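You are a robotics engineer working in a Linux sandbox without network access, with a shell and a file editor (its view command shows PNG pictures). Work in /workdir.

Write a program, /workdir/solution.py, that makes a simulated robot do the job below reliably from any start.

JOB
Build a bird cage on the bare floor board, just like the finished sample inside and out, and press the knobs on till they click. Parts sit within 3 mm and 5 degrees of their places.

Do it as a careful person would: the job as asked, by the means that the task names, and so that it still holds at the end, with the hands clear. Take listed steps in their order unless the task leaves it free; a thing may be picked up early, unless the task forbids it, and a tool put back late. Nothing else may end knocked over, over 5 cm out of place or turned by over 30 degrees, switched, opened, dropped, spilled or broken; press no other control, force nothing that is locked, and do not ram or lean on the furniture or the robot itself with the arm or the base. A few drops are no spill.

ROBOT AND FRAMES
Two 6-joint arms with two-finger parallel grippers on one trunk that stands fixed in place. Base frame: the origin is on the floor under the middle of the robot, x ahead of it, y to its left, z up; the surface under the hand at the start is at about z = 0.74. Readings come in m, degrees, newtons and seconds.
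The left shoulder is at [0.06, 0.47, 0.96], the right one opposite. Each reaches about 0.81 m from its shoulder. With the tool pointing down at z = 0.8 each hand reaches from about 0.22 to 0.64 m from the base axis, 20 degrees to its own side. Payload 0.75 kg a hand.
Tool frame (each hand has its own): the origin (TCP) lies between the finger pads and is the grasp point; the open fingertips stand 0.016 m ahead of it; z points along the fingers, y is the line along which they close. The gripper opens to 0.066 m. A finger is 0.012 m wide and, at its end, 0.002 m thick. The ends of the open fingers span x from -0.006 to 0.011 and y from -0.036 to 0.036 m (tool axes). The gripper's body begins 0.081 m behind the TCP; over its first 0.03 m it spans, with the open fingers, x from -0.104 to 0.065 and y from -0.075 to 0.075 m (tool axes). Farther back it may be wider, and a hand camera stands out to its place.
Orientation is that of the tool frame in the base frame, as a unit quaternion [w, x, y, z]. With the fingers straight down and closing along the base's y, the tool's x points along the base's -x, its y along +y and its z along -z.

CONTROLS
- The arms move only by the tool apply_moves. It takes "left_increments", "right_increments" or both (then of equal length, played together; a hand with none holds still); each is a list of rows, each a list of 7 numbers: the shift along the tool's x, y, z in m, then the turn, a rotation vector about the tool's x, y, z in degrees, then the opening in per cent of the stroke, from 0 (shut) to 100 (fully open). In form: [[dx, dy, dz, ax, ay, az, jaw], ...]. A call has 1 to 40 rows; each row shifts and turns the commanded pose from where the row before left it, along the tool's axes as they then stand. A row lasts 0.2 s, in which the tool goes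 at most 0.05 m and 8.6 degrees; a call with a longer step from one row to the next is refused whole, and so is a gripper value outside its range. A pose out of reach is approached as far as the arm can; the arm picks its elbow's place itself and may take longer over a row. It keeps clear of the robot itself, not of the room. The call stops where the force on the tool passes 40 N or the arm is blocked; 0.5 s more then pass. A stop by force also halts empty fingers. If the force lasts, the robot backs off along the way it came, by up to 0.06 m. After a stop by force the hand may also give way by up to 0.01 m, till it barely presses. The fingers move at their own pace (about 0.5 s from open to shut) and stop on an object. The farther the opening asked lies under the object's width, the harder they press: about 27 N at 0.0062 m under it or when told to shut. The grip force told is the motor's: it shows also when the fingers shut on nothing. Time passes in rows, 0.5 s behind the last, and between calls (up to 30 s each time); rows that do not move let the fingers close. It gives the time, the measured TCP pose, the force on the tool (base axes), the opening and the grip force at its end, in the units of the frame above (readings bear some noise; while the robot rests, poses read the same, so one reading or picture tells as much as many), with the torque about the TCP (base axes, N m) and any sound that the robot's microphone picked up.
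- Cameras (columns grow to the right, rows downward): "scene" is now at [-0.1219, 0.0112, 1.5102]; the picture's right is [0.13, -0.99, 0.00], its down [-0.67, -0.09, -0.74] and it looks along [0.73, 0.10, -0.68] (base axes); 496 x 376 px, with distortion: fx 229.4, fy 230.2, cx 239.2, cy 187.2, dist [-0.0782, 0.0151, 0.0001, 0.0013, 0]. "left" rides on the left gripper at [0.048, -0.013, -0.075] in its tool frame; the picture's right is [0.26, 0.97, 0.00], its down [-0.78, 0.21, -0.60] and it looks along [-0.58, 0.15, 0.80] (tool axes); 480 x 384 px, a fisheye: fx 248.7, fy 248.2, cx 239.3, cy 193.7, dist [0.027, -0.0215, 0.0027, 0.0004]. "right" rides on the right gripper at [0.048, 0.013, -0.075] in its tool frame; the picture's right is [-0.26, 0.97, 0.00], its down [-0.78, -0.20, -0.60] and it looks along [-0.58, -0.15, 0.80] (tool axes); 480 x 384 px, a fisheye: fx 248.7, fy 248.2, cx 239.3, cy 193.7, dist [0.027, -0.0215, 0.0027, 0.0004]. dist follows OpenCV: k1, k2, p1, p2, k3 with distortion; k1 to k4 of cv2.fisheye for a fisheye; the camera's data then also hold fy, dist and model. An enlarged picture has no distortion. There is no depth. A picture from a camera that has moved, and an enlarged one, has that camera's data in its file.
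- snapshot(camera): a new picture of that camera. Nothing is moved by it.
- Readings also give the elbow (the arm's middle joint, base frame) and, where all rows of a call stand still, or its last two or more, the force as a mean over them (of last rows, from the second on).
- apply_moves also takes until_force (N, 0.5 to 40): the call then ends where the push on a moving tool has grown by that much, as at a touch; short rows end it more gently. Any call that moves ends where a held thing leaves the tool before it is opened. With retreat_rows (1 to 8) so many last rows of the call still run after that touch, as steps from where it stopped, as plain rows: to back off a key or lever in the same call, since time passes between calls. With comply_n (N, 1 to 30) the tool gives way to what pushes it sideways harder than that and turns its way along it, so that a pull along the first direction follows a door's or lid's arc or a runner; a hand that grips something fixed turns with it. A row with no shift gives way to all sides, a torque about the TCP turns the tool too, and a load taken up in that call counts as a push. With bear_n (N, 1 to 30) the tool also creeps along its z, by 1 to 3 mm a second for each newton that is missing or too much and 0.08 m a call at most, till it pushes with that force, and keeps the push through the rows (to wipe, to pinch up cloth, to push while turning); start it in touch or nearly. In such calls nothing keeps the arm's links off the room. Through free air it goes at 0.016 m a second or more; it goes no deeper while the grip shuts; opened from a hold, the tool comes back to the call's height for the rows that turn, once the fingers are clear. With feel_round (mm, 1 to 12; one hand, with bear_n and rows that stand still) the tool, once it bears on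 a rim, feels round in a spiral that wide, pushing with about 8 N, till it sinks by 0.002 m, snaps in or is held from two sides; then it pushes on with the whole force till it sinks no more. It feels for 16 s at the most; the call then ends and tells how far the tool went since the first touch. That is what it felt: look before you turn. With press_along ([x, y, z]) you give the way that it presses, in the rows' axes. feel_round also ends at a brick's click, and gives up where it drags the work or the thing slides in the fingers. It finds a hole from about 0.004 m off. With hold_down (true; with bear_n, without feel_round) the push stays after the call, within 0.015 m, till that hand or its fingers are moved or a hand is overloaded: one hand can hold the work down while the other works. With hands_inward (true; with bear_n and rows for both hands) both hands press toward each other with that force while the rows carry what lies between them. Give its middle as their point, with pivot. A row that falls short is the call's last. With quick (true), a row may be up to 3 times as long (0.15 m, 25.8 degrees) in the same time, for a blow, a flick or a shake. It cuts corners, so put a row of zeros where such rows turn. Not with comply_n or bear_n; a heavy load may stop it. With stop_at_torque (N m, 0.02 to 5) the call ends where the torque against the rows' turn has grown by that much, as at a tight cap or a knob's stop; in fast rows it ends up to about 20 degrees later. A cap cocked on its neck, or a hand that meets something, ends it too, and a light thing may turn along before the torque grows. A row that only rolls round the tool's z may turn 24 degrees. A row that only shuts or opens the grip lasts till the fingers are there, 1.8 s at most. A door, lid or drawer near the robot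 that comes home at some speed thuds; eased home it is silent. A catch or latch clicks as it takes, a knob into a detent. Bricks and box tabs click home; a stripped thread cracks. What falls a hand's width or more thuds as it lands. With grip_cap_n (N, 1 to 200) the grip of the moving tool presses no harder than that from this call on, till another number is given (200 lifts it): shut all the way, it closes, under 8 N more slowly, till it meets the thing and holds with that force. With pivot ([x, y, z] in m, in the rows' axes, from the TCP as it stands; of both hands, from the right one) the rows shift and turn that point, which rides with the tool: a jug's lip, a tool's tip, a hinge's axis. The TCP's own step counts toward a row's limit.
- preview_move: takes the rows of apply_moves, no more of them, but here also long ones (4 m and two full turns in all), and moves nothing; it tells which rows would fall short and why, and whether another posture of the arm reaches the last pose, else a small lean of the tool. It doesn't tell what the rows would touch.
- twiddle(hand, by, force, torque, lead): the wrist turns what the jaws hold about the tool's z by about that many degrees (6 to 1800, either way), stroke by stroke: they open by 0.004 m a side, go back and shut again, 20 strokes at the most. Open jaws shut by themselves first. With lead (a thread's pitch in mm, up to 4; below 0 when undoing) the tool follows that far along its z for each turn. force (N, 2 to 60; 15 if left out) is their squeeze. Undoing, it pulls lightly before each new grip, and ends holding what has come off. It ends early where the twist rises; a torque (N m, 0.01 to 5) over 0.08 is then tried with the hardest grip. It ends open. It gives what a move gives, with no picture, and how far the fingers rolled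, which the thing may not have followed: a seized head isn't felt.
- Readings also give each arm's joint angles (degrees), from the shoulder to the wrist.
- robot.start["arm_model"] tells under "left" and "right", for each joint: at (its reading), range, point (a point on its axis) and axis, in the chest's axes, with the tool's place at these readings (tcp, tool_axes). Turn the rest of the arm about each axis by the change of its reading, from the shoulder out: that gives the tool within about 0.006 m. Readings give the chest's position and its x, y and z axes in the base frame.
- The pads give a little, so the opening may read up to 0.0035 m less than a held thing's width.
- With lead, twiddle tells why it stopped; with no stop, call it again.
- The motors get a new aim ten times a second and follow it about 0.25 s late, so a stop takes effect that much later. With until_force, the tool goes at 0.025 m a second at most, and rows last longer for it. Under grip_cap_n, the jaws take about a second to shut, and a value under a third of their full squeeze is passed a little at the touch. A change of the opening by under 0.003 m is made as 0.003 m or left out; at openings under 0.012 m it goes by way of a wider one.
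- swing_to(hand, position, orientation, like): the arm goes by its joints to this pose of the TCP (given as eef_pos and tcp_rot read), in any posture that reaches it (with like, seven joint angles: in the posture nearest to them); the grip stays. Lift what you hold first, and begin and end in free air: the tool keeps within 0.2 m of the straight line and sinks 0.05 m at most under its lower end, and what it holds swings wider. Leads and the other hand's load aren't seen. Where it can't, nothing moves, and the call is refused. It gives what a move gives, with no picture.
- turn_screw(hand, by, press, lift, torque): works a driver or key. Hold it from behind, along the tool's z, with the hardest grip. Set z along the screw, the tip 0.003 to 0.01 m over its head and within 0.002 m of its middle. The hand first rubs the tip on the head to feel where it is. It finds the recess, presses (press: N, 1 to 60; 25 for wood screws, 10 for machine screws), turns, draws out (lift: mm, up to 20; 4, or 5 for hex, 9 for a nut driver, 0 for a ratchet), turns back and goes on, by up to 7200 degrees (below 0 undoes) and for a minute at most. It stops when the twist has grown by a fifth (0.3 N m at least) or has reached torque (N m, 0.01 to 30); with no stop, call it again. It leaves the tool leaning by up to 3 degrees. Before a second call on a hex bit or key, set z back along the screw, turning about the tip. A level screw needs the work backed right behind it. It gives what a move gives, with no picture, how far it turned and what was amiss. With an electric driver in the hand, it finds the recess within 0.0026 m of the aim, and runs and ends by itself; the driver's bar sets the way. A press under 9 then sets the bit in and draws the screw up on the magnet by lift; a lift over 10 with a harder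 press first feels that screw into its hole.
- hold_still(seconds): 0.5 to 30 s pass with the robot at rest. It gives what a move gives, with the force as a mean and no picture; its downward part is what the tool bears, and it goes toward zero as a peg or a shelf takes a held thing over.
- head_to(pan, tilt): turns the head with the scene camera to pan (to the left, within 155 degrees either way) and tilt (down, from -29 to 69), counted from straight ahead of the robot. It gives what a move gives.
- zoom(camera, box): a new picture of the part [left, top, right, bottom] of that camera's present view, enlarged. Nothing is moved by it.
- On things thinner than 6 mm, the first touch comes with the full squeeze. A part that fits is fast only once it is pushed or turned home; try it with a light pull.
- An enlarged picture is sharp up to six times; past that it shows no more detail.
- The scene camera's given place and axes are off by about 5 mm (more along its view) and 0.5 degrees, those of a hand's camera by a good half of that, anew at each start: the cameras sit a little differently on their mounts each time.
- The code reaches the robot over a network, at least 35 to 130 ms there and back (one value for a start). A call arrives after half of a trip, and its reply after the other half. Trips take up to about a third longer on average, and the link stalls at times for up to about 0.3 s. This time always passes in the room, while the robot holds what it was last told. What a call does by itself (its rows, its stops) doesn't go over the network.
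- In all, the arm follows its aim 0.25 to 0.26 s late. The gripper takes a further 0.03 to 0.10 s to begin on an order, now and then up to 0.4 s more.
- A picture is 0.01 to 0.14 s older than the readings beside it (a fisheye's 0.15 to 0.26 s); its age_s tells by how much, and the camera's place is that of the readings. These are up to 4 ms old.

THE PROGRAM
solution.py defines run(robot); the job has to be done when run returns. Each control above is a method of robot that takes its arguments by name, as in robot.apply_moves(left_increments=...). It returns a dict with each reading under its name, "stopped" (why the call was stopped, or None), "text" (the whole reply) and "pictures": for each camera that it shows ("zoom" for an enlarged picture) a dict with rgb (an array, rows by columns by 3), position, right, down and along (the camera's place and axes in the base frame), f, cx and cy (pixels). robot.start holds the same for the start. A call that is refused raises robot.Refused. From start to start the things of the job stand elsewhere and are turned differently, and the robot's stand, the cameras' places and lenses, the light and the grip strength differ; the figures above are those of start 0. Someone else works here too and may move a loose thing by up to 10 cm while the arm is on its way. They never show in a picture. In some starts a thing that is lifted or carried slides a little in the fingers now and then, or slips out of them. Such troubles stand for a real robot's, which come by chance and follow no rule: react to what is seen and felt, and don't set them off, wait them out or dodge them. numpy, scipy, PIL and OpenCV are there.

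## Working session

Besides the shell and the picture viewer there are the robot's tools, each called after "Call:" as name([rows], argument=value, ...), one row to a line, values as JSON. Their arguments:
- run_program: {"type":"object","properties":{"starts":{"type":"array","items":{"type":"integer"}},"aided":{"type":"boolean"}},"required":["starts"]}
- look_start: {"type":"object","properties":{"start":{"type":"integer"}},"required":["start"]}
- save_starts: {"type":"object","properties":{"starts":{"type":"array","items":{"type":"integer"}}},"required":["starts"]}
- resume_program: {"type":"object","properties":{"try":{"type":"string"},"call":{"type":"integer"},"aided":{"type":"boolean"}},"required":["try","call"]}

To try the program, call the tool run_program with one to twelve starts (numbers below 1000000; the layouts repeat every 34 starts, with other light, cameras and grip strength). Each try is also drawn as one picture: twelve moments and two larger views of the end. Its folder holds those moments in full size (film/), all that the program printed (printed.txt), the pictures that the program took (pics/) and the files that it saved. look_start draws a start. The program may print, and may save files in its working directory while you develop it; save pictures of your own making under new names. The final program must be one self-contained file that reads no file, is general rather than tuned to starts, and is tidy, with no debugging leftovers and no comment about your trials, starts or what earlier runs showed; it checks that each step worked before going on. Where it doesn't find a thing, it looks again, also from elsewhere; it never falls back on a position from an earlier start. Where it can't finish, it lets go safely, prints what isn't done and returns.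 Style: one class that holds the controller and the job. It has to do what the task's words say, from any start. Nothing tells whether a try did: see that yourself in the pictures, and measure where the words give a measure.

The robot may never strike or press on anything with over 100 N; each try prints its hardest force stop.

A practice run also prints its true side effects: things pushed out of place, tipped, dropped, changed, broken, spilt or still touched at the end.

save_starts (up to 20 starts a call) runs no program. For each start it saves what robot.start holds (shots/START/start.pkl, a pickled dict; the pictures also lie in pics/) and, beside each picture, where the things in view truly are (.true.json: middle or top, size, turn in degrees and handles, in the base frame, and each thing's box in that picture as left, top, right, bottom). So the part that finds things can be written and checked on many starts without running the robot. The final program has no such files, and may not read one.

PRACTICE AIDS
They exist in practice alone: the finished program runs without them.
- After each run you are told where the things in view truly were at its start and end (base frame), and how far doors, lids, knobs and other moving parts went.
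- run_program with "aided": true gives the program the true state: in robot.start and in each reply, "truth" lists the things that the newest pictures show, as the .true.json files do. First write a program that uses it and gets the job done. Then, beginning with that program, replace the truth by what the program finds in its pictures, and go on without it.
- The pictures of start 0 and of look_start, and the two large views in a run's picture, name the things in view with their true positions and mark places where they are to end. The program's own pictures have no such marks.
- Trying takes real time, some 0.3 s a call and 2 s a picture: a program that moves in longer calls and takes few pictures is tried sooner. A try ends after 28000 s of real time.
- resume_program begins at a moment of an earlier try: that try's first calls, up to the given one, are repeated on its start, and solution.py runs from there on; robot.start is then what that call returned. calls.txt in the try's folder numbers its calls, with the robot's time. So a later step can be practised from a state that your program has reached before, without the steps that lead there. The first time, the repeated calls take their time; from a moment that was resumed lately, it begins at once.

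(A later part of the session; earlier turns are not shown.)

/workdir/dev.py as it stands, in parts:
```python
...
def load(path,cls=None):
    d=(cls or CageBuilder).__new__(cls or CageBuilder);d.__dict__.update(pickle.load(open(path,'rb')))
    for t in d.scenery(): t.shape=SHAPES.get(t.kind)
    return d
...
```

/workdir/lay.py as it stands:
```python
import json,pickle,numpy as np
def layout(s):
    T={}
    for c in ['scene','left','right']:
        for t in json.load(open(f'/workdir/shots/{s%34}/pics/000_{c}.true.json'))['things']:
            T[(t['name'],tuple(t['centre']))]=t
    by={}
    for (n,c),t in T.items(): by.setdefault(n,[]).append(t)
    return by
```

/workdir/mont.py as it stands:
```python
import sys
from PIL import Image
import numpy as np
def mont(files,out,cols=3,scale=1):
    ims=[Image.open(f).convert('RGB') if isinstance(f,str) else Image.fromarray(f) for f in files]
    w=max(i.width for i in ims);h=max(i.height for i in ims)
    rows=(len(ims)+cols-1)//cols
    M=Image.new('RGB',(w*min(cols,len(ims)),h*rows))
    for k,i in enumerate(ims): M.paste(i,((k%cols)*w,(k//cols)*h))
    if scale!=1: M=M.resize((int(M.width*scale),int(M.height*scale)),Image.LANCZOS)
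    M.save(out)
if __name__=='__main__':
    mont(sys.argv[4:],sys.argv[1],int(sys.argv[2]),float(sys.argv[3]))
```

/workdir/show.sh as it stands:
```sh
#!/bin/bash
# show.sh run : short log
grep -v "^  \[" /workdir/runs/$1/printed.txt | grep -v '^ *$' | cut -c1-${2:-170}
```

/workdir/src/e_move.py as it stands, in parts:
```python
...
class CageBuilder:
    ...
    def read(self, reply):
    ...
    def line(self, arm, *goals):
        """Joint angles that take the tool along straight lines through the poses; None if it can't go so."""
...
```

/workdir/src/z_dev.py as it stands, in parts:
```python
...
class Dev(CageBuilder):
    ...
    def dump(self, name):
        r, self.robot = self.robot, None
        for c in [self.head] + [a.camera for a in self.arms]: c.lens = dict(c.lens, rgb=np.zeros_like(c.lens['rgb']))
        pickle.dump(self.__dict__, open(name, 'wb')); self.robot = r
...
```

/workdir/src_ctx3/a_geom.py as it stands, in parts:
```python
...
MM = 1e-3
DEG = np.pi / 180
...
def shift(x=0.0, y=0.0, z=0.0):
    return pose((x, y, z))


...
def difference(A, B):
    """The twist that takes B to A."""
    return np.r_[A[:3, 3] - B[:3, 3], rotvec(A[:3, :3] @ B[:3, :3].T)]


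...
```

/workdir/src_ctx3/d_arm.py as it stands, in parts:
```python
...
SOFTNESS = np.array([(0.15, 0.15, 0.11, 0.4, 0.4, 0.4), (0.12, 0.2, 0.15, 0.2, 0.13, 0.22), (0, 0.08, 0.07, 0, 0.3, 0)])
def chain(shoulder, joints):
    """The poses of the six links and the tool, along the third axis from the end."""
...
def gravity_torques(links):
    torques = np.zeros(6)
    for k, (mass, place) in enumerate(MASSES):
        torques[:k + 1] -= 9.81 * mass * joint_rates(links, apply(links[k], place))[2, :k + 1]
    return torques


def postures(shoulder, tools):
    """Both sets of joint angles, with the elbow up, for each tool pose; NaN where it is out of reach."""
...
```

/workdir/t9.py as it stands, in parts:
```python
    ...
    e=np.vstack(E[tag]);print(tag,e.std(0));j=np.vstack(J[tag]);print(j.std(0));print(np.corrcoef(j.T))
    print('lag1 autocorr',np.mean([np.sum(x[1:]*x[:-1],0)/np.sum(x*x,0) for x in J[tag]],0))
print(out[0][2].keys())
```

View /workdir/runs/021_start34/v082.jpg

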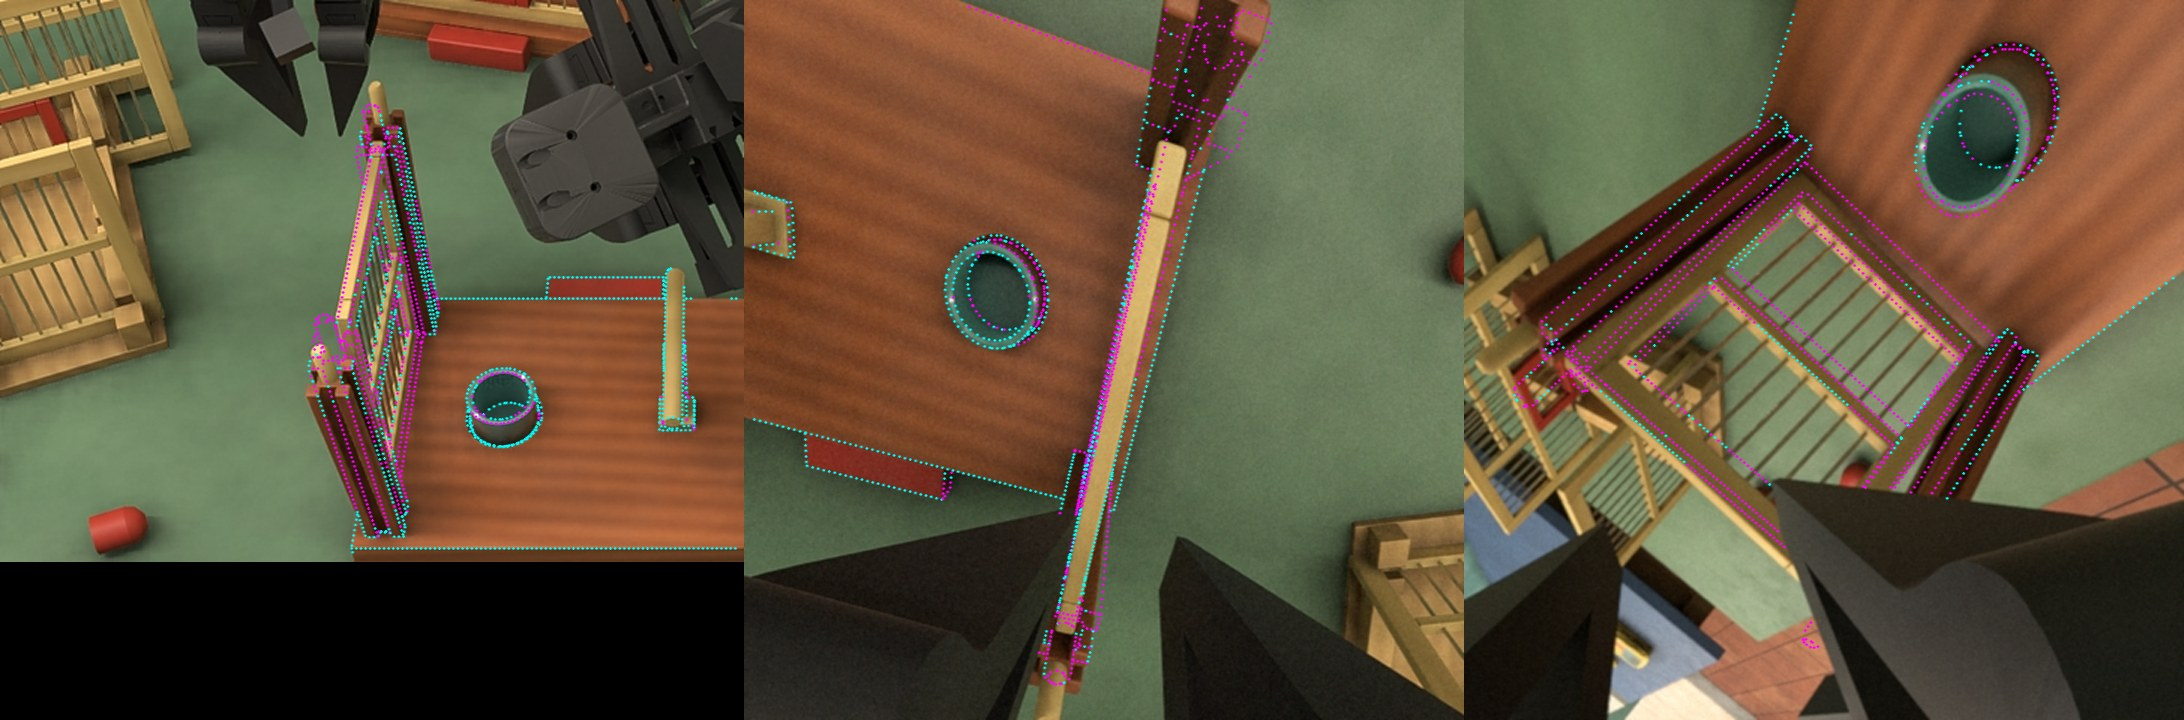

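```bash
cd /workdir && python3 - <<'P'
import pickle,numpy as np,sys
sys.path.insert(0,'.')
from dev import *
np.set_printoptions(precision=2,suppress=True,linewidth=200)
for run,lo,hi in (('021_start34',364,400),('021_start40',380,425)):
    L=pickle.load(open(f'runs/{run}/drives.pkl','rb'))
    print(run)
    for d in L:
        if lo<=d['call']<=hi and d['arm']=='left':
            M=shift(0.06,0.47,0.96)
            want=chain(M,d['path'][-1])[6]; got=chain(M,d['j1'])[6]; st=chain(M,d['j0'])[6]
            e=difference(got,want); m=difference(want,st)
            print(d['call'],len(d['path']),'move',m[:3]/MM,m[3:]/DEG,'err',e[:3]/MM,e[3:]/DEG,'f',d['f'],d['touching'],d['stopped'])
P
```

```text
021_start34
366 8 move [  1.07 -23.17   2.61] [-0.62 -0.08 -0.1 ] err [-1.23  1.49 -0.7 ] [0.29 0.23 0.13] f [-10.9, 9.0, -7.0] False False
367 12 move [-7.33 -1.52 -4.33] [-0.29 -3.93 -0.05] err [-1.33  1.91  0.54] [-0.18  0.18  0.03] f [13.1, -11.6, 5.6] False False
373 3 move [ 1.55 -2.08 -0.3 ] [ 0.18 -0.14  0.03] err [-0.47  1.89 -0.11] [-0.04  0.06 -0.02] f [-9.4, 9.5, -7.6] False False
374 2 move [ 0.47 -1.89  0.11] [ 0.04 -0.06  0.02] err [-0.29  1.7   0.16] [-0.04  0.07 -0.02] f [-9.8, 8.2, -7.0] False False
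375 6 move [ 0.28 -1.68 -8.16] [ 0.04 -0.06  0.05] err [-0.36  1.6  -1.09] [ 0.11  0.22 -0.08] f [2.7, -3.1, 5.0] True False
381 2 move [-1.37 -1.31  1.04] [-0.06 -0.02 -0.25] err [-1.19  1.1   1.43] [-0.16  0.37 -0.18] f [0.4, -0.5, -7.5] True False
386 2 move [ 0.92 -1.29 -1.67] [ 0.17 -0.23  0.3 ] err [0.74 0.41 1.45] [-0.34 -0.15  0.3 ] f [-8.1, 8.0, -3.9] False False
387 3 move [-0.74 -0.41 -1.45] [ 0.34  0.15 -0.3 ] err [-0.05  0.65 -0.01] [ 0.03 -0.12 -0.25] f [2.3, -2.9, 3.1] False False
388 6 move [ 0.05 -0.62 -7.99] [-0.03  0.12  0.28] err [-1.46  0.97 -2.62] [0.11 0.45 0.2 ] f [2.3, -1.3, 3.1] True False
393 8 move [ 11.47  -1.62 -13.24] [-0.07  2.98 -0.04] err [-2.02  1.09 -0.11] [-0.25  0.02 -0.33] f [-5.2, 4.9, -2.5] True False
394 15 move [  2.06  -0.79 -69.85] [ 0.27 -0.03  0.58] err [-1.33  1.86 -0.45] [-0.12  0.18 -0.06] f [1.7, -1.4, 5.7] True False
396 6 move [ 0.16 -0.1  44.97] [-0.02  0.02 -0.15] err [0.39 0.25 1.8 ] [-0.35 -0.27  0.03] f [1.1, -1.4, -6.3] True False
400 14 move [-88.42 326.14 133.6 ] [ 2.46 -9.37 11.4 ] err [0.18 3.84 0.25] [-0.1   0.2  -0.33] f [7.2, 0.4, 5.8] False False
021_start40
380 65 move [ -80.59 -316.69  136.5 ] [  0.85  -1.78 155.55] err [ 0.16  0.4  -0.2 ] [0.17 0.13 0.17] f [-8.9, 12.2, -6.5] False False
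385 9 move [ 15.61 -13.82  -1.24] [-0.39 -0.7  -0.05] err [ 0.97  0.99 -0.51] [ 0.1   0.42 -0.2 ] f [-12.0, 13.6, -9.2] False False
386 10 move [-6.91 -6.76 -4.74] [ 2.5  -3.19  0.2 ] err [ 0.56  0.77 -3.38] [ 0.17  0.58 -0.08] f [-4.9, 7.6, -2.9] False False
393 3 move [ 0.27 -0.06  3.4 ] [-0.06 -0.54  0.06] err [-0.58  0.19  1.68] [-0.12  0.08  0.2 ] f [2.3, -2.6, -4.1] False False
394 2 move [ 0.58 -0.19 -1.68] [ 0.12 -0.08 -0.2 ] err [ 0.27  0.76 -0.2 ] [ 0.18 -0.06 -0.16] f [1.8, -1.8, 4.7] False False
395 6 move [-0.22 -0.75 -7.8 ] [-0.18  0.05  0.14] err [-0.98  0.18  0.72] [-0.12  0.19  0.17] f [12.4, -16.6, 6.7] True False
402 2 move [ 0.29 -1.14 -0.53] [ 0.04 -0.09 -0.08] err [0.14 1.11 0.58] [-0.09  0.02  0.07] f [-8.5, 11.4, -5.5] True False
409 2 move [ 0.52 -0.83 -0.5 ] [ 0.05 -0.02 -0.  ] err [ 0.87  0.03 -0.41] [0.23 0.24 0.07] f [-7.2, 11.7, -6.6] False False
410 2 move [-0.87 -0.03  0.41] [-0.23 -0.24 -0.07] err [-0.22  1.26  0.88] [ 0.29 -0.04  0.06] f [13.3, -17.9, 7.3] False False
411 6 move [ 0.27 -1.26 -8.88] [-0.28  0.04 -0.08] err [-1.17  0.18  0.68] [-0.17  0.16  0.27] f [11.8, -17.1, 5.7] True False
418 9 move [  9.33   7.31 -16.2 ] [-2.35  2.51 -0.39] err [-0.38  1.07  2.72] [-0.03  0.14  0.17] f [8.1, -10.8, 3.5] True False
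419 16 move [  0.66  -1.08 -72.73] [ 0.03 -0.13 -0.3 ] err [-0.05  0.81 -0.67] [0.19 0.17 0.25] f [1.7, -1.9, 4.2] True False
421 6 move [-0.56 -0.02 45.01] [ 0.   -0.01  0.08] err [0.06 0.21 1.18] [ 0.08  0.07 -0.4 ] f [0.6, 0.0, -6.3] True False
425 27 move [-45.13 405.42 135.05] [-12.94  -6.97 141.24] err [-0.44 -0.14 -0.16] [-0.41  0.1   0.22] f [7.1, -0.1, 6.3] False False
```

```bash
cd /workdir && grep -n "" runs/021_start34/printed.txt | sed -n '/@409 straighten/,/@463 straighten/p' | cut -c1-200; python3 mont.py m.png 4 0.55 runs/021_start34/v084.jpg runs/021_start34/v089.jpg runs/021_start34/v094.jpg runs/021_start34/v099.jpg runs/021_start34/v087.jpg runs/021_start34/v092.jpg runs/021_start34/v097.jpg runs/021_start34/v102.jpg; for s in 37 38 39; do echo S$s; ./show.sh 021_start$s | grep -E "leans|straighten|^the|corners|fit .*wall" | cut -c1-110; done
```

```text
123:== @409 straighten post 3/postR left 0.2
124:  [88@423] match scene ok board:0.98/225 perch 1/postR:0.88/153 post 2/postR:0.30/127 all 0.66 strain 0.8 moved [ 0.04 -0.04  0.  ] [-0.   -0.    0.04] 0.2s
125:  [89@424] best_of scene post 3/postR n=9 worth 0.56 at [326.94 176.47 840.24] 90 0.4s
126:  [90@425] best_of scene post 5/postR n=9 worth 0.85 at [330.28 -34.85 840.51] -1 0.4s
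127:  [91@426] best_of scene post 4/postR n=9 worth 0.89 at [465.96 -35.   840.52] 89 0.4s
128:  [92@427] best_of scene post 2/postR n=9 worth 0.00 at [463.59 180.6  840.44] 1 0.4s
129:   leans [-10.09   6.06   0.48   0.64  -0.08   0.18  -0.     0.  ]
130:== @427 straighten post 3/postR left 0.0
131:  [93@441] match scene ok board:0.97/228 perch 1/postR:0.89/153 post 2/postR:0.47/126 all 0.71 strain 1.4 moved [-0.04  0.07  0.  ] [-0. -0.  0.] 0.1s
132:  [94@442] best_of scene post 3/postR n=9 worth 0.66 at [324.16 182.67 840.21] 89 0.4s
133:  [95@443] best_of scene post 5/postR n=9 worth 0.83 at [330.25 -34.81 840.51] -0 0.4s
134:  [96@444] best_of scene post 4/postR n=9 worth 0.89 at [465.9  -34.99 840.52] 89 0.4s
135:  [97@445] best_of scene post 2/postR n=9 worth 0.43 at [463.66 181.   840.45] 1 0.4s
136:   leans [ 3.8  12.34  0.64  0.53 -0.13  0.09 -4.48 -0.29]
137:== @445 straighten post 3/postR left 0.2
138:  [98@459] match scene ok board:0.97/225 perch 1/postR:0.88/153 post 2/postR:0.29/130 all 0.66 strain 0.7 moved [ 0.05 -0.05  0.  ] [-0.   -0.    0.03] 0.1s
139:  [99@460] best_of scene post 3/postR n=9 worth 0.56 at [326.95 176.69 840.27] 91 0.4s
140:  [100@461] best_of scene post 5/postR n=9 worth 0.85 at [330.28 -34.82 840.5 ] -1 0.4s
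141:  [101@462] best_of scene post 4/postR n=9 worth 0.91 at [466.  -35.  840.5] 89 0.4s
142:  [102@463] best_of scene post 2/postR n=9 worth 0.00 at [463.67 180.92 840.45] 1 0.4s
143:   leans [-9.55  6.19  0.56  0.67 -0.23  0.03  0.    0.  ]
144:== @463 straighten post 3/postR left 0.0
S37
the knob 3 has moved
   leans [-0.4   0.27 -0.21 -0.59  0.29 -0.26 -0.05 -0.68]
== @326 t=504 fit short wall 2/wallR left cost 0.1 tilt 0 to [276.33 118.27 760.  ]
   corners [ 0.24 -0.63  3.52  1.51 -0.42 11.73]
   corners [ 0.38 -0.67 -4.81  1.8  -0.7   3.39]
   corners [-1.09  1.3  -4.58 -1.48  1.37  3.54]
   corners [ -0.41   0.13 -13.11  -2.09  -0.09  -4.98]
   leans [-0.07  0.35 -0.74 -0.18  0.28 -0.09 -0.18 -0.78]
== @388 t=575 fit long wall 4/wallR left cost 0.1 tilt 0 to [389.56 177.35 760.  ]
   corners [-0.13  1.28  3.63  1.24  2.17 11.35]
   corners [-0.21 -0.   -4.77  1.07  0.23  3.28]
   corners [-0.93  0.8  -5.21 -0.03  1.    2.9 ]
   corners [ -0.38   0.69 -12.64   0.74   1.87  -3.63]
   leans [-1.02 -0.02 -0.39 -0.03  0.6  -0.08 -0.18 -0.67]
== @442 t=645 fit door wall 3/wallR left cost 0.3 tilt 20 to [378.56  41.74 760.  ]
   corners [ 0.42 -1.8   3.5   1.82 -0.76 10.97]
   corners [ 0.07 -1.2  -5.32  1.36 -0.41  3.02]
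   corners [-1.51 -0.94 -5.4  -0.51 -0.21  2.08]
   corners [ -2.11  -0.55 -14.08  -2.07  -1.02  -5.62]
   leans [-1.04  0.   -0.41 -0.06  0.18 -0.14 -0.58 -0.74]
== @500 t=715 fit short wall 1/wallR left cost 0.7 tilt 40 to [491.74 100.8  760.  ]
   corners [ 2.46 -0.3   3.15  3.16  0.54 11.75]
   corners [ 1.47 -0.87 -4.46  2.38 -0.15  3.73]
   corners [ 0.39 -1.08 -4.88  1.45 -0.63  3.35]
   corners [  0.22  -0.41 -15.67   1.59  -0.89  -6.92]
   leans [-0.6  -0.1  -0.61 -0.23  0.2  -0.24  0.15 -0.44]
the knob 2 has moved
S38
the knob 1 has moved
   leans [ 0.02 -0.51  0.42 -0.28 -0.5   0.08 -0.06 -0.14]
== @354 t=542 fit short wall 2/wallR left cost 0.1 tilt 0 to [314.14 101.06 760.  ]
the short wall 2 of the wall rack isn't seen in the fingers
== @381 t=588 fit short wall 2/wallR left cost 0.0 tilt 4 to [314.07 101.1  760.  ]
   corners [ 0.35 -2.54  3.8   1.85 -2.42 11.13]
   corners [ 1.12 -1.8  -3.61  2.35 -1.85  4.97]
   corners [-0.66 -1.06 -5.44 -0.03 -1.51  2.79]
   corners [ -0.76  -0.49 -12.82  -1.56  -1.24  -5.1 ]
   leans [ 0.35 -0.1   0.27  0.18 -0.58 -0.17 -0.11 -0.17]
== @436 t=636 fit door wall 3/wallR left cost 0.9 tilt 40 to [423.6   35.33 760.  ]
the fingers don't get round the door wall 3 of the wall rack
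   leans [ 0.32 -0.05  0.16  0.17 -0.55 -0.19 -0.18 -0.13]
== @455 t=658 fit door wall 3/wallR left cost 0.9 tilt 40 to [423.53  35.35 760.  ]
   corners [-0.9  -0.54  2.96  0.24  0.06 10.18]
   corners [-0.61 -0.08 -5.87  0.39  0.4   1.31]
   corners [-1.09  0.59 -6.15 -0.65  1.16  0.97]
   corners [ -0.77   0.58 -17.01  -1.26   0.35  -9.35]
   leans [ 1.23  0.13  0.18  0.12 -0.43  0.12 -0.08  0.33]
== @510 t=725 fit short wall 1/wallR left cost 0.9 tilt 40 to [530.04 105.35 760.  ]
   corners [ 2.64  0.66  2.71  3.4  -0.52 10.  ]
   corners [ 5.01 -0.21 -3.46  3.47 -0.13  4.77]
   corners [ 1.41  0.67 -6.82  2.41  0.2   1.01]
   corners [  1.97   0.4  -21.26   1.73  -0.28 -12.03]
the short wall 1 of the wall rack isn't where it was
   leans [  1.33  18.18   0.04   0.1    0.16 -15.95   1.14 -17.01]
== @572 straighten post 2/postR left 0.4
   leans [  4.01  16.49   0.2    0.04   0.47 -16.97   1.66 -19.29]
== @590 straighten post 3/postR left 0.9
   leans [  2.65  19.14   0.04   0.02   0.17 -15.64   1.28 -16.48]
== @608 straighten post 2/postR left 0.3
   leans [ 0.14 -0.02  0.23  0.15 -0.45 -0.33  0.2   0.19]
   leans [-0.1  -0.03  0.25  0.25 -0.39 -0.21  0.17  0.26]
== @649 t=901 fit long wall 4/wallR left cost 1.7 tilt 50 to [420.72 171.3  760.  ]
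   corners [-2.07 -0.92  3.33 -0.69  0.4  10.71]
   corners [-1.03 -0.19 -6.83 -0.47  1.44  0.97]
   corners [-3.34 -0.01 -6.3  -2.55  1.61  0.68]
   corners [ -3.06   0.68 -14.93  -3.36   4.24  -7.66]
   leans [-0.44  0.29  0.48  0.91 -0.61 -0.05  0.1   0.24]
S39
   leans [ 0.41  0.15 -0.18  0.72 -0.21 -0.03  0.1  -0.44]
== @351 t=498 fit door wall 3/wallR left cost 0.4 tilt 20 to [316.23  -6.74 760.  ]
   corners [ 0.17  0.74  7.21  1.83  0.9  16.56]
   corners [ 1.08  0.15 -3.03  2.86  0.59  6.05]
   corners [-1.28 -2.11 -3.58 -0.86 -1.75  4.22]
   corners [ -0.51  -0.36 -11.26  -0.45  -1.21  -2.36]
   leans [ 0.35 -0.05 -0.06  0.48 -0.33  0.28 -0.02 -0.53]
== @406 t=566 fit short wall 1/wallR left cost 0.2 tilt 20 to [411.93  77.88 760.  ]
   corners [-0.62 -0.19  4.86  1.05  1.01 11.36]
   corners [ 1.54  0.28 -3.79  3.2  -0.36  5.14]
   corners [-3.17  0.46 -3.94 -2.67  0.15  3.5 ]
   corners [ 0.35  0.45 -7.89  0.6   0.24  0.87]
   corners [-0.94 -0.19 -4.99 -0.54 -0.82  3.16]
   corners [ -0.72   0.19 -11.6   -0.5    0.17  -3.37]
   leans [ 0.43 -0.11 -0.16  0.73 -0.24  0.24  0.04 -0.56]
== @478 t=642 fit short wall 2/wallR left cost 2.1 tilt 60 to [ 351.58 -129.45  760.  ]
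   corners [ 0.63 -1.02  4.35  1.9  -0.62 10.93]
   corners [ 0.81  2.87 -3.55  2.32  1.75  4.59]
   corners [ 1.13  1.06 -4.64  2.23  1.03  4.23]
   corners [ -1.24   0.3  -12.69  -0.91  -0.75  -4.1 ]
   leans [ 0.42 -0.17 -0.29  0.54 -0.14  0.11  0.09 -0.93]
== @531 t=728 fit long wall 4/wallR left cost 2.2 tilt 60 to [447.22 -44.6  760.  ]
   corners [-2.22 -0.14  2.86 -0.93  0.3   9.42]
   corners [-0.77 -0.56 -4.87  0.12  0.17  3.  ]
   corners [-1.39  0.32 -5.74 -2.26  1.04  2.3 ]
   corners [ -0.95   0.12 -10.4   -2.28   0.04  -1.87]
   corners [-1.43  0.09 -3.09 -4.22  0.68  4.  ]
   corners [ -0.5   -0.21 -14.66  -2.98   0.42  -6.68]
   leans [ 0.51 -0.07  0.55  0.   -0.33  0.21  0.35 -0.57]
the knob 3 isn't where it was
```

View /workdir/m.png

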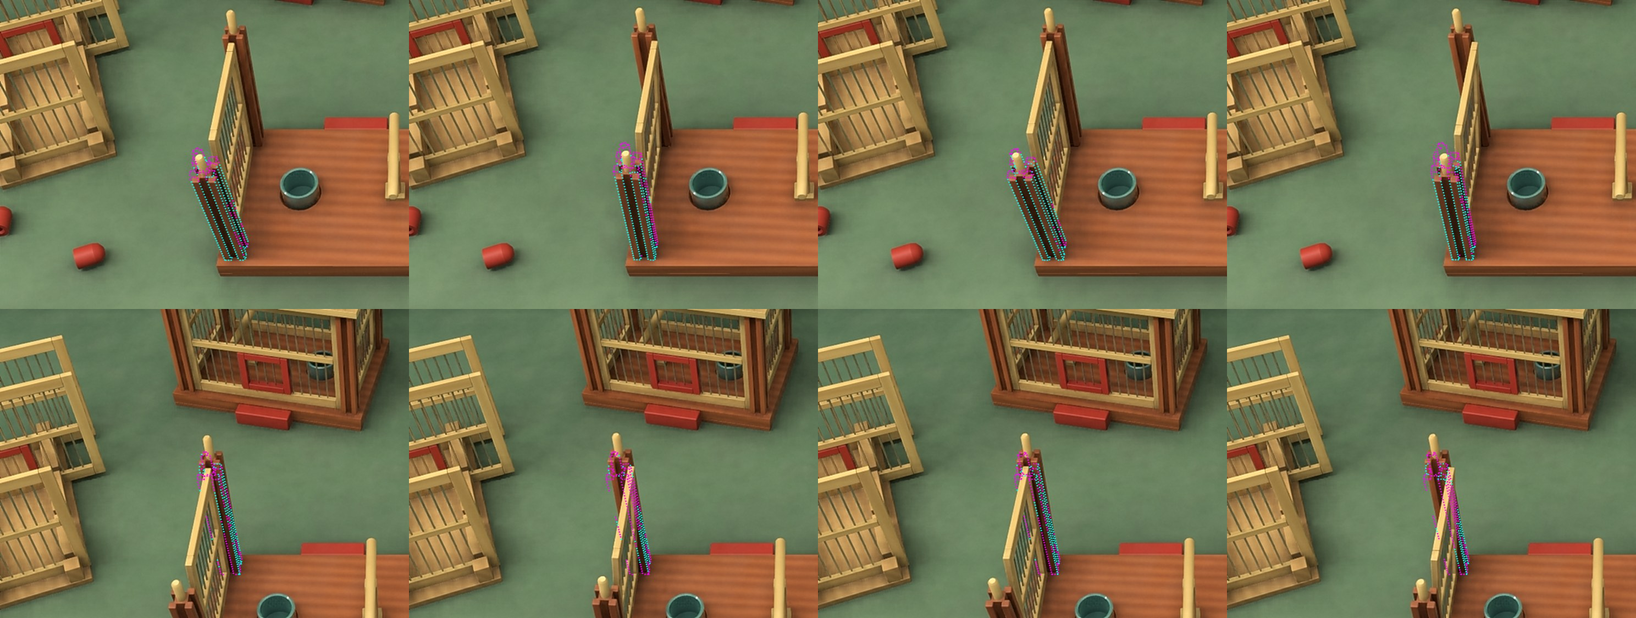

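```bash
cd /workdir && cat > t_lag.py <<'P'
import pickle,numpy as np,sys,glob
from dev import *
import matplotlib; matplotlib.use('Agg'); import matplotlib.pyplot as plt
np.set_printoptions(precision=2,suppress=True,linewidth=200)
rows=[]
for ri,f in enumerate(sorted(glob.glob('runs/021*/drives.pkl'))):
    for d in pickle.load(open(f,'rb')):
        if d['stopped'] or np.any(d['force']): continue
        M=shift(0.06,0.47 if d['arm']=='left' else -0.47,0.96)
        b=int(d['j1'][4]<0)
        c1=postures(M,d['aim1'])[b]; c0=postures(M,d['aim0'])[int(d['j0'][4]<0)]
        if not np.isfinite(c1).all() or np.abs(c1-d['j1']).max()>4: continue
        L=chain(M,d['j1']); tau=gravity_torques(L)
        p=np.vstack([d['j0'],d['path']]); 
        rows.append(dict(run=ri,arm=d['arm']=='left',c0=c0,c1=c1,j0=d['j0'],j1=d['j1'],want=d['path'][-1],tau=tau,n=len(d['path']),touch=d['touching'],held=d['held'],last=p[-1]-p[max(0,len(p)-5)],lag=d['lag'],f=np.array(d['f']),L=L,call=d['call']))
pickle.dump(rows,open('v/lagrows.pkl','wb'))
print(len(rows))
R=[r for r in rows if not r['touch']]
fig,ax=plt.subplots(3,6,figsize=(24,12))
for k in range(6):
    want=np.array([r['want'][k]-r['j0'][k] for r in R]); got=np.array([r['j1'][k]-r['j0'][k] for r in R]); lag=np.array([r['j1'][k]-r['c1'][k] for r in R]); tau=np.array([r['tau'][k] for r in R]); last=np.array([r['last'][k] for r in R]); run=np.array([r['run']*2+r['arm'] for r in R])
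    ax[0,k].scatter(want,got,c=run,s=8,cmap='tab20'); ax[0,k].set_xlim(-1,1); ax[0,k].set_ylim(-1,1); ax[0,k].plot([-1,1],[-1,1]); ax[0,k].grid()
    m=np.abs(got)>0.1
    x=np.abs(tau) if k else np.array([abs(r['tau'][1]) for r in R])
    ax[1,k].scatter(x[m],lag[m],c=np.sign(last[m]),s=8,cmap='coolwarm'); ax[1,k].grid()
    ax[2,k].scatter(np.sign(last[m])*np.log10(np.abs(last[m])*10+1),(got-want)[m],c=run[m],s=8,cmap='tab20'); ax[2,k].grid(); ax[2,k].set_ylim(-.8,.8)
plt.tight_layout(); plt.savefig('m.png',dpi=75)
P
python3 t_lag.py
```

```text
Traceback (most recent call last):
  File "/workdir/t_lag.py", line 3, in <module>
    import matplotlib; matplotlib.use('Agg'); import matplotlib.pyplot as plt
    ^^^^^^^^^^^^^^^^^
ModuleNotFoundError: No module named 'matplotlib'
```

View /workdir/m.png

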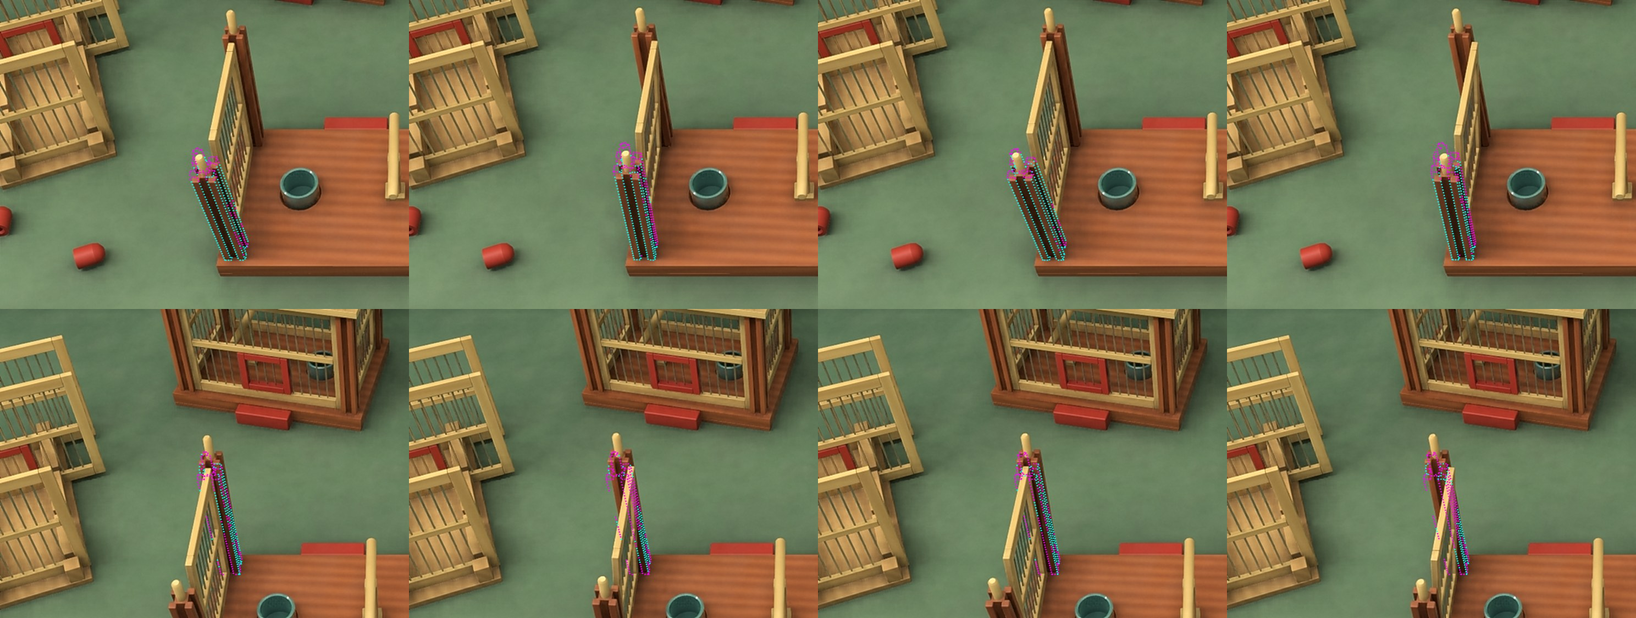

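```bash
cd /workdir && cat > plot.py <<'P'
import cv2,numpy as np
COL=[(31,119,180),(255,127,14),(44,160,44),(214,39,40),(148,103,189),(140,86,75),(227,119,194),(90,90,90),(188,189,34),(23,190,207),(0,0,0),(255,0,255)]
def sc(x,y,c=None,xl=None,yl=None,title='',W=330,H=300,diag=False):
    x=np.asarray(x,float);y=np.asarray(y,float); c=np.zeros(len(x),int) if c is None else np.asarray(c,int)
    xl=xl or (x.min()-1e-6,x.max()+1e-6); yl=yl or (y.min()-1e-6,y.max()+1e-6)
    im=np.full((H,W,3),255,np.uint8)
    f=lambda a,b:(int(32+(a-xl[0])/(xl[1]-xl[0])*(W-40)),int(H-18-(b-yl[0])/(yl[1]-yl[0])*(H-34)))
    def ticks(l):
        s=10**np.floor(np.log10((l[1]-l[0])/3)); s*=min([m for m in (1,2,5,10) if (l[1]-l[0])/(s*m)<8]); return np.arange(np.ceil(l[0]/s)*s,l[1]+1e-9,s)
    for t in ticks(xl): cv2.line(im,f(t,yl[0]),f(t,yl[1]),(215,)*3); cv2.putText(im,'%g'%round(t,3),(f(t,0)[0]-10,H-4),0,.35,(0,0,0),1,16)
    for t in ticks(yl): cv2.line(im,f(xl[0],t),f(xl[1],t),(215,)*3); cv2.putText(im,'%g'%round(t,3),(0,f(0,t)[1]+3),0,.35,(0,0,0),1,16)
    if diag: cv2.line(im,f(xl[0],xl[0]),f(xl[1],xl[1]),(150,)*3)
    for a,b,k in zip(x,y,c):
        if xl[0]<=a<=xl[1] and yl[0]<=b<=yl[1]: cv2.circle(im,f(a,b),1,COL[k%12][::-1],-1,16)
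    cv2.putText(im,title,(40,11),0,.42,(0,0,0),1,16); return im
def save(rows,name='m.png'): cv2.imwrite(name,np.vstack([np.hstack(r) for r in rows]))
P
python3 - <<'P'
s=open('/workdir/t_lag.py').read()
s=s.replace("import matplotlib; matplotlib.use('Agg'); import matplotlib.pyplot as plt","from plot import *")
s=s[:s.index('fig,ax')]+'''
G=[[],[],[]]
for k in range(6):
    want=np.array([r['want'][k]-r['j0'][k] for r in R]); got=np.array([r['j1'][k]-r['j0'][k] for r in R]); lag=np.array([r['j1'][k]-r['c1'][k] for r in R]); tau=np.array([r['tau'][k] for r in R]); last=np.array([r['last'][k] for r in R]); run=np.array([r['run']*2+r['arm'] for r in R])
    G[0].append(sc(want,got,run,(-1,1),(-1,1),f'j{k} got vs want',diag=True))
    m=np.abs(got)>0.1
    x=tau if k else np.array([abs(r['tau'][1]) for r in R])
    G[1].append(sc(x[m],lag[m],(last[m]>0)*1,title='lag vs tau'))
    G[2].append(sc(np.sign(last[m])*np.log10(np.abs(last[m])*10+1),(got-want)[m],run[m],None,(-.8,.8),'err vs log last'))
save(G)
'''
open('/workdir/t_lag.py','w').write(s)
P
python3 t_lag.py
```

```text
1885
```

View /workdir/m.png

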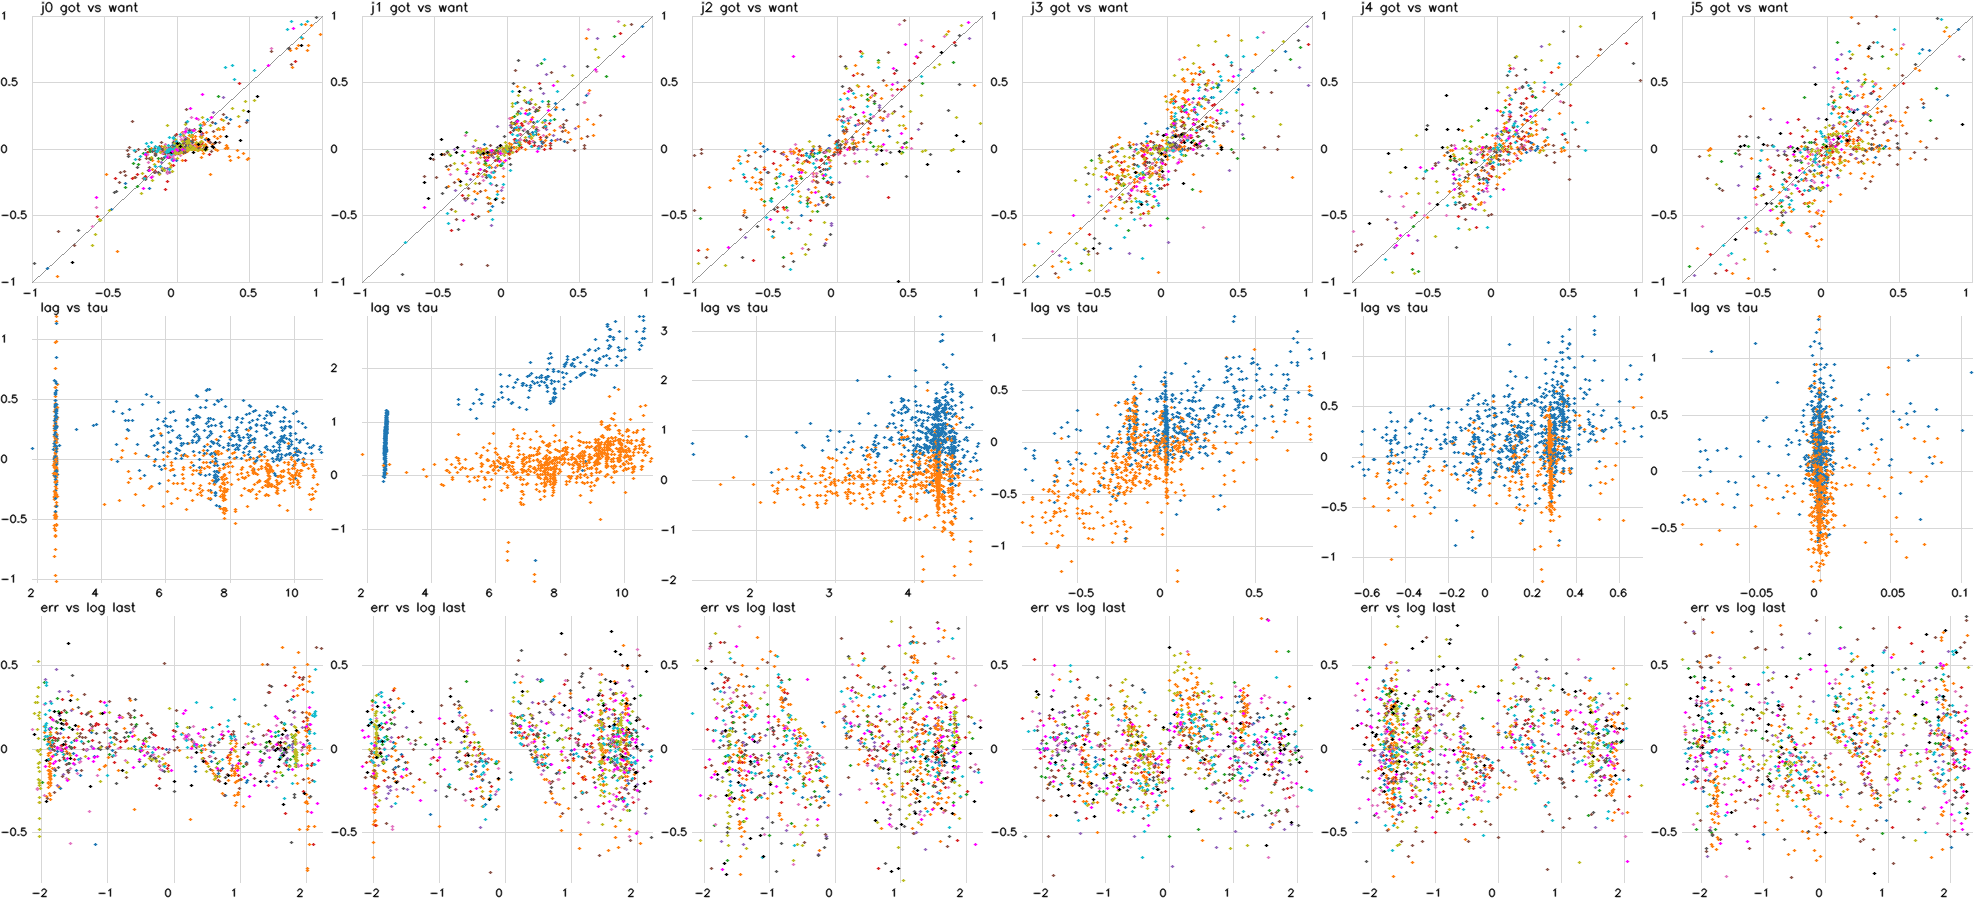

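```bash
cd /workdir && cat > t_lag2.py <<'P'
import pickle,numpy as np
from dev import *
from plot import *
np.set_printoptions(precision=2,suppress=True,linewidth=200)
rows=pickle.load(open('v/lagrows.pkl','rb'))
# Cartesian errors by move type
def cart(r):
    M=np.eye(4); return difference(chain(M,r['j1'])[6],chain(M,r['want'])[6])
for name,sel in (('long',lambda r:r['n']>20 and not r['touch']),('mid',lambda r:5<r['n']<=20 and not r['touch']),('small',lambda r:r['n']<=5 and not r['touch']),('touch',lambda r:r['touch'])):
    E=np.array([cart(r) for r in rows if sel(r)]); J=np.array([r['j1']-r['want'] for r in rows if sel(r)])
    print(name,len(E),'mad',1.48*np.median(np.abs(E),0)/np.repeat([MM,DEG],3),'joint',1.48*np.median(np.abs(J),0))
# per run/arm fits
G=[];
for k in range(6):
    out=[]; res_all=[]; ac=[]
    for run in range(6):
        for arm in (0,1):
            R=[r for r in rows if r['run']==run and r['arm']==arm and abs(r['last'][k])>0.3 and not r['touch'] and r['tau'][1]>3]
            if len(R)<15: continue
            tau=np.array([r['tau'][k] for r in R]); d=np.sign([r['last'][k] for r in R]); lag=np.array([r['j1'][k]-r['c1'][k] for r in R])
            A=np.c_[np.ones(len(R)),SOFTNESS[0,k]*tau,-d*(SOFTNESS[1,k]+SOFTNESS[2,k]*abs(tau))]
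            P=np.diag([.13/.05,.13/.17,.13/.25])*.5
            x=np.linalg.lstsq(np.vstack([A,P]),np.r_[lag,P@[0,1,1]],rcond=None)[0]; res=lag-A@x
            out.append(x); res_all+=list(res); ac+=list(zip(res,res[1:]))
    ac=np.array(ac); print(k,'mean',np.mean(out,0),'sd',np.std(out,0),'res',1.48*np.median(np.abs(res_all)),'autocorr',np.corrcoef(ac.T)[0,1])
    r=np.array(res_all); G.append(sc(np.arange(len(r)),r,None,None,(-.8,.8),f'j{k}',W=1900,H=170))
save([[g] for g in G])
P
python3 t_lag2.py
```

```text
long 367 mad [0.92 0.98 1.02 0.17 0.22 0.18] joint [0.13 0.18 0.25 0.22 0.2  0.25]
mid 499 mad [0.98 0.8  1.15 0.18 0.21 0.19] joint [0.16 0.21 0.29 0.23 0.25 0.32]
small 508 mad [0.89 0.82 1.32 0.19 0.16 0.16] joint [0.09 0.15 0.26 0.17 0.22 0.26]
touch 511 mad [0.78 0.72 1.24 0.21 0.2  0.18] joint [0.08 0.21 0.26 0.18 0.25 0.28]
0 mean [0.02 1.   1.25] sd [0.08 0.   0.22] res 0.12882346984049683 autocorr 0.4200479782144566
1 mean [-0.03  0.96  1.  ] sd [0.15 0.2  0.17] res 0.2180673084550599 autocorr 0.4561913421851547
2 mean [0.03 0.75 1.06] sd [0.11 0.9  0.19] res 0.31718579104767786 autocorr 0.4446194940852324
3 mean [-0.    1.23  1.03] sd [0.09 0.65 0.25] res 0.2284531453737904 autocorr 0.3137569528456211
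4 mean [0.05 0.78 0.99] sd [0.15 0.49 0.28] res 0.2474738038211694 autocorr 0.23505401676358847
5 mean [0.04 1.14 1.08] sd [0.1  0.18 0.32] res 0.3227211649548878 autocorr 0.3912008284173194
```

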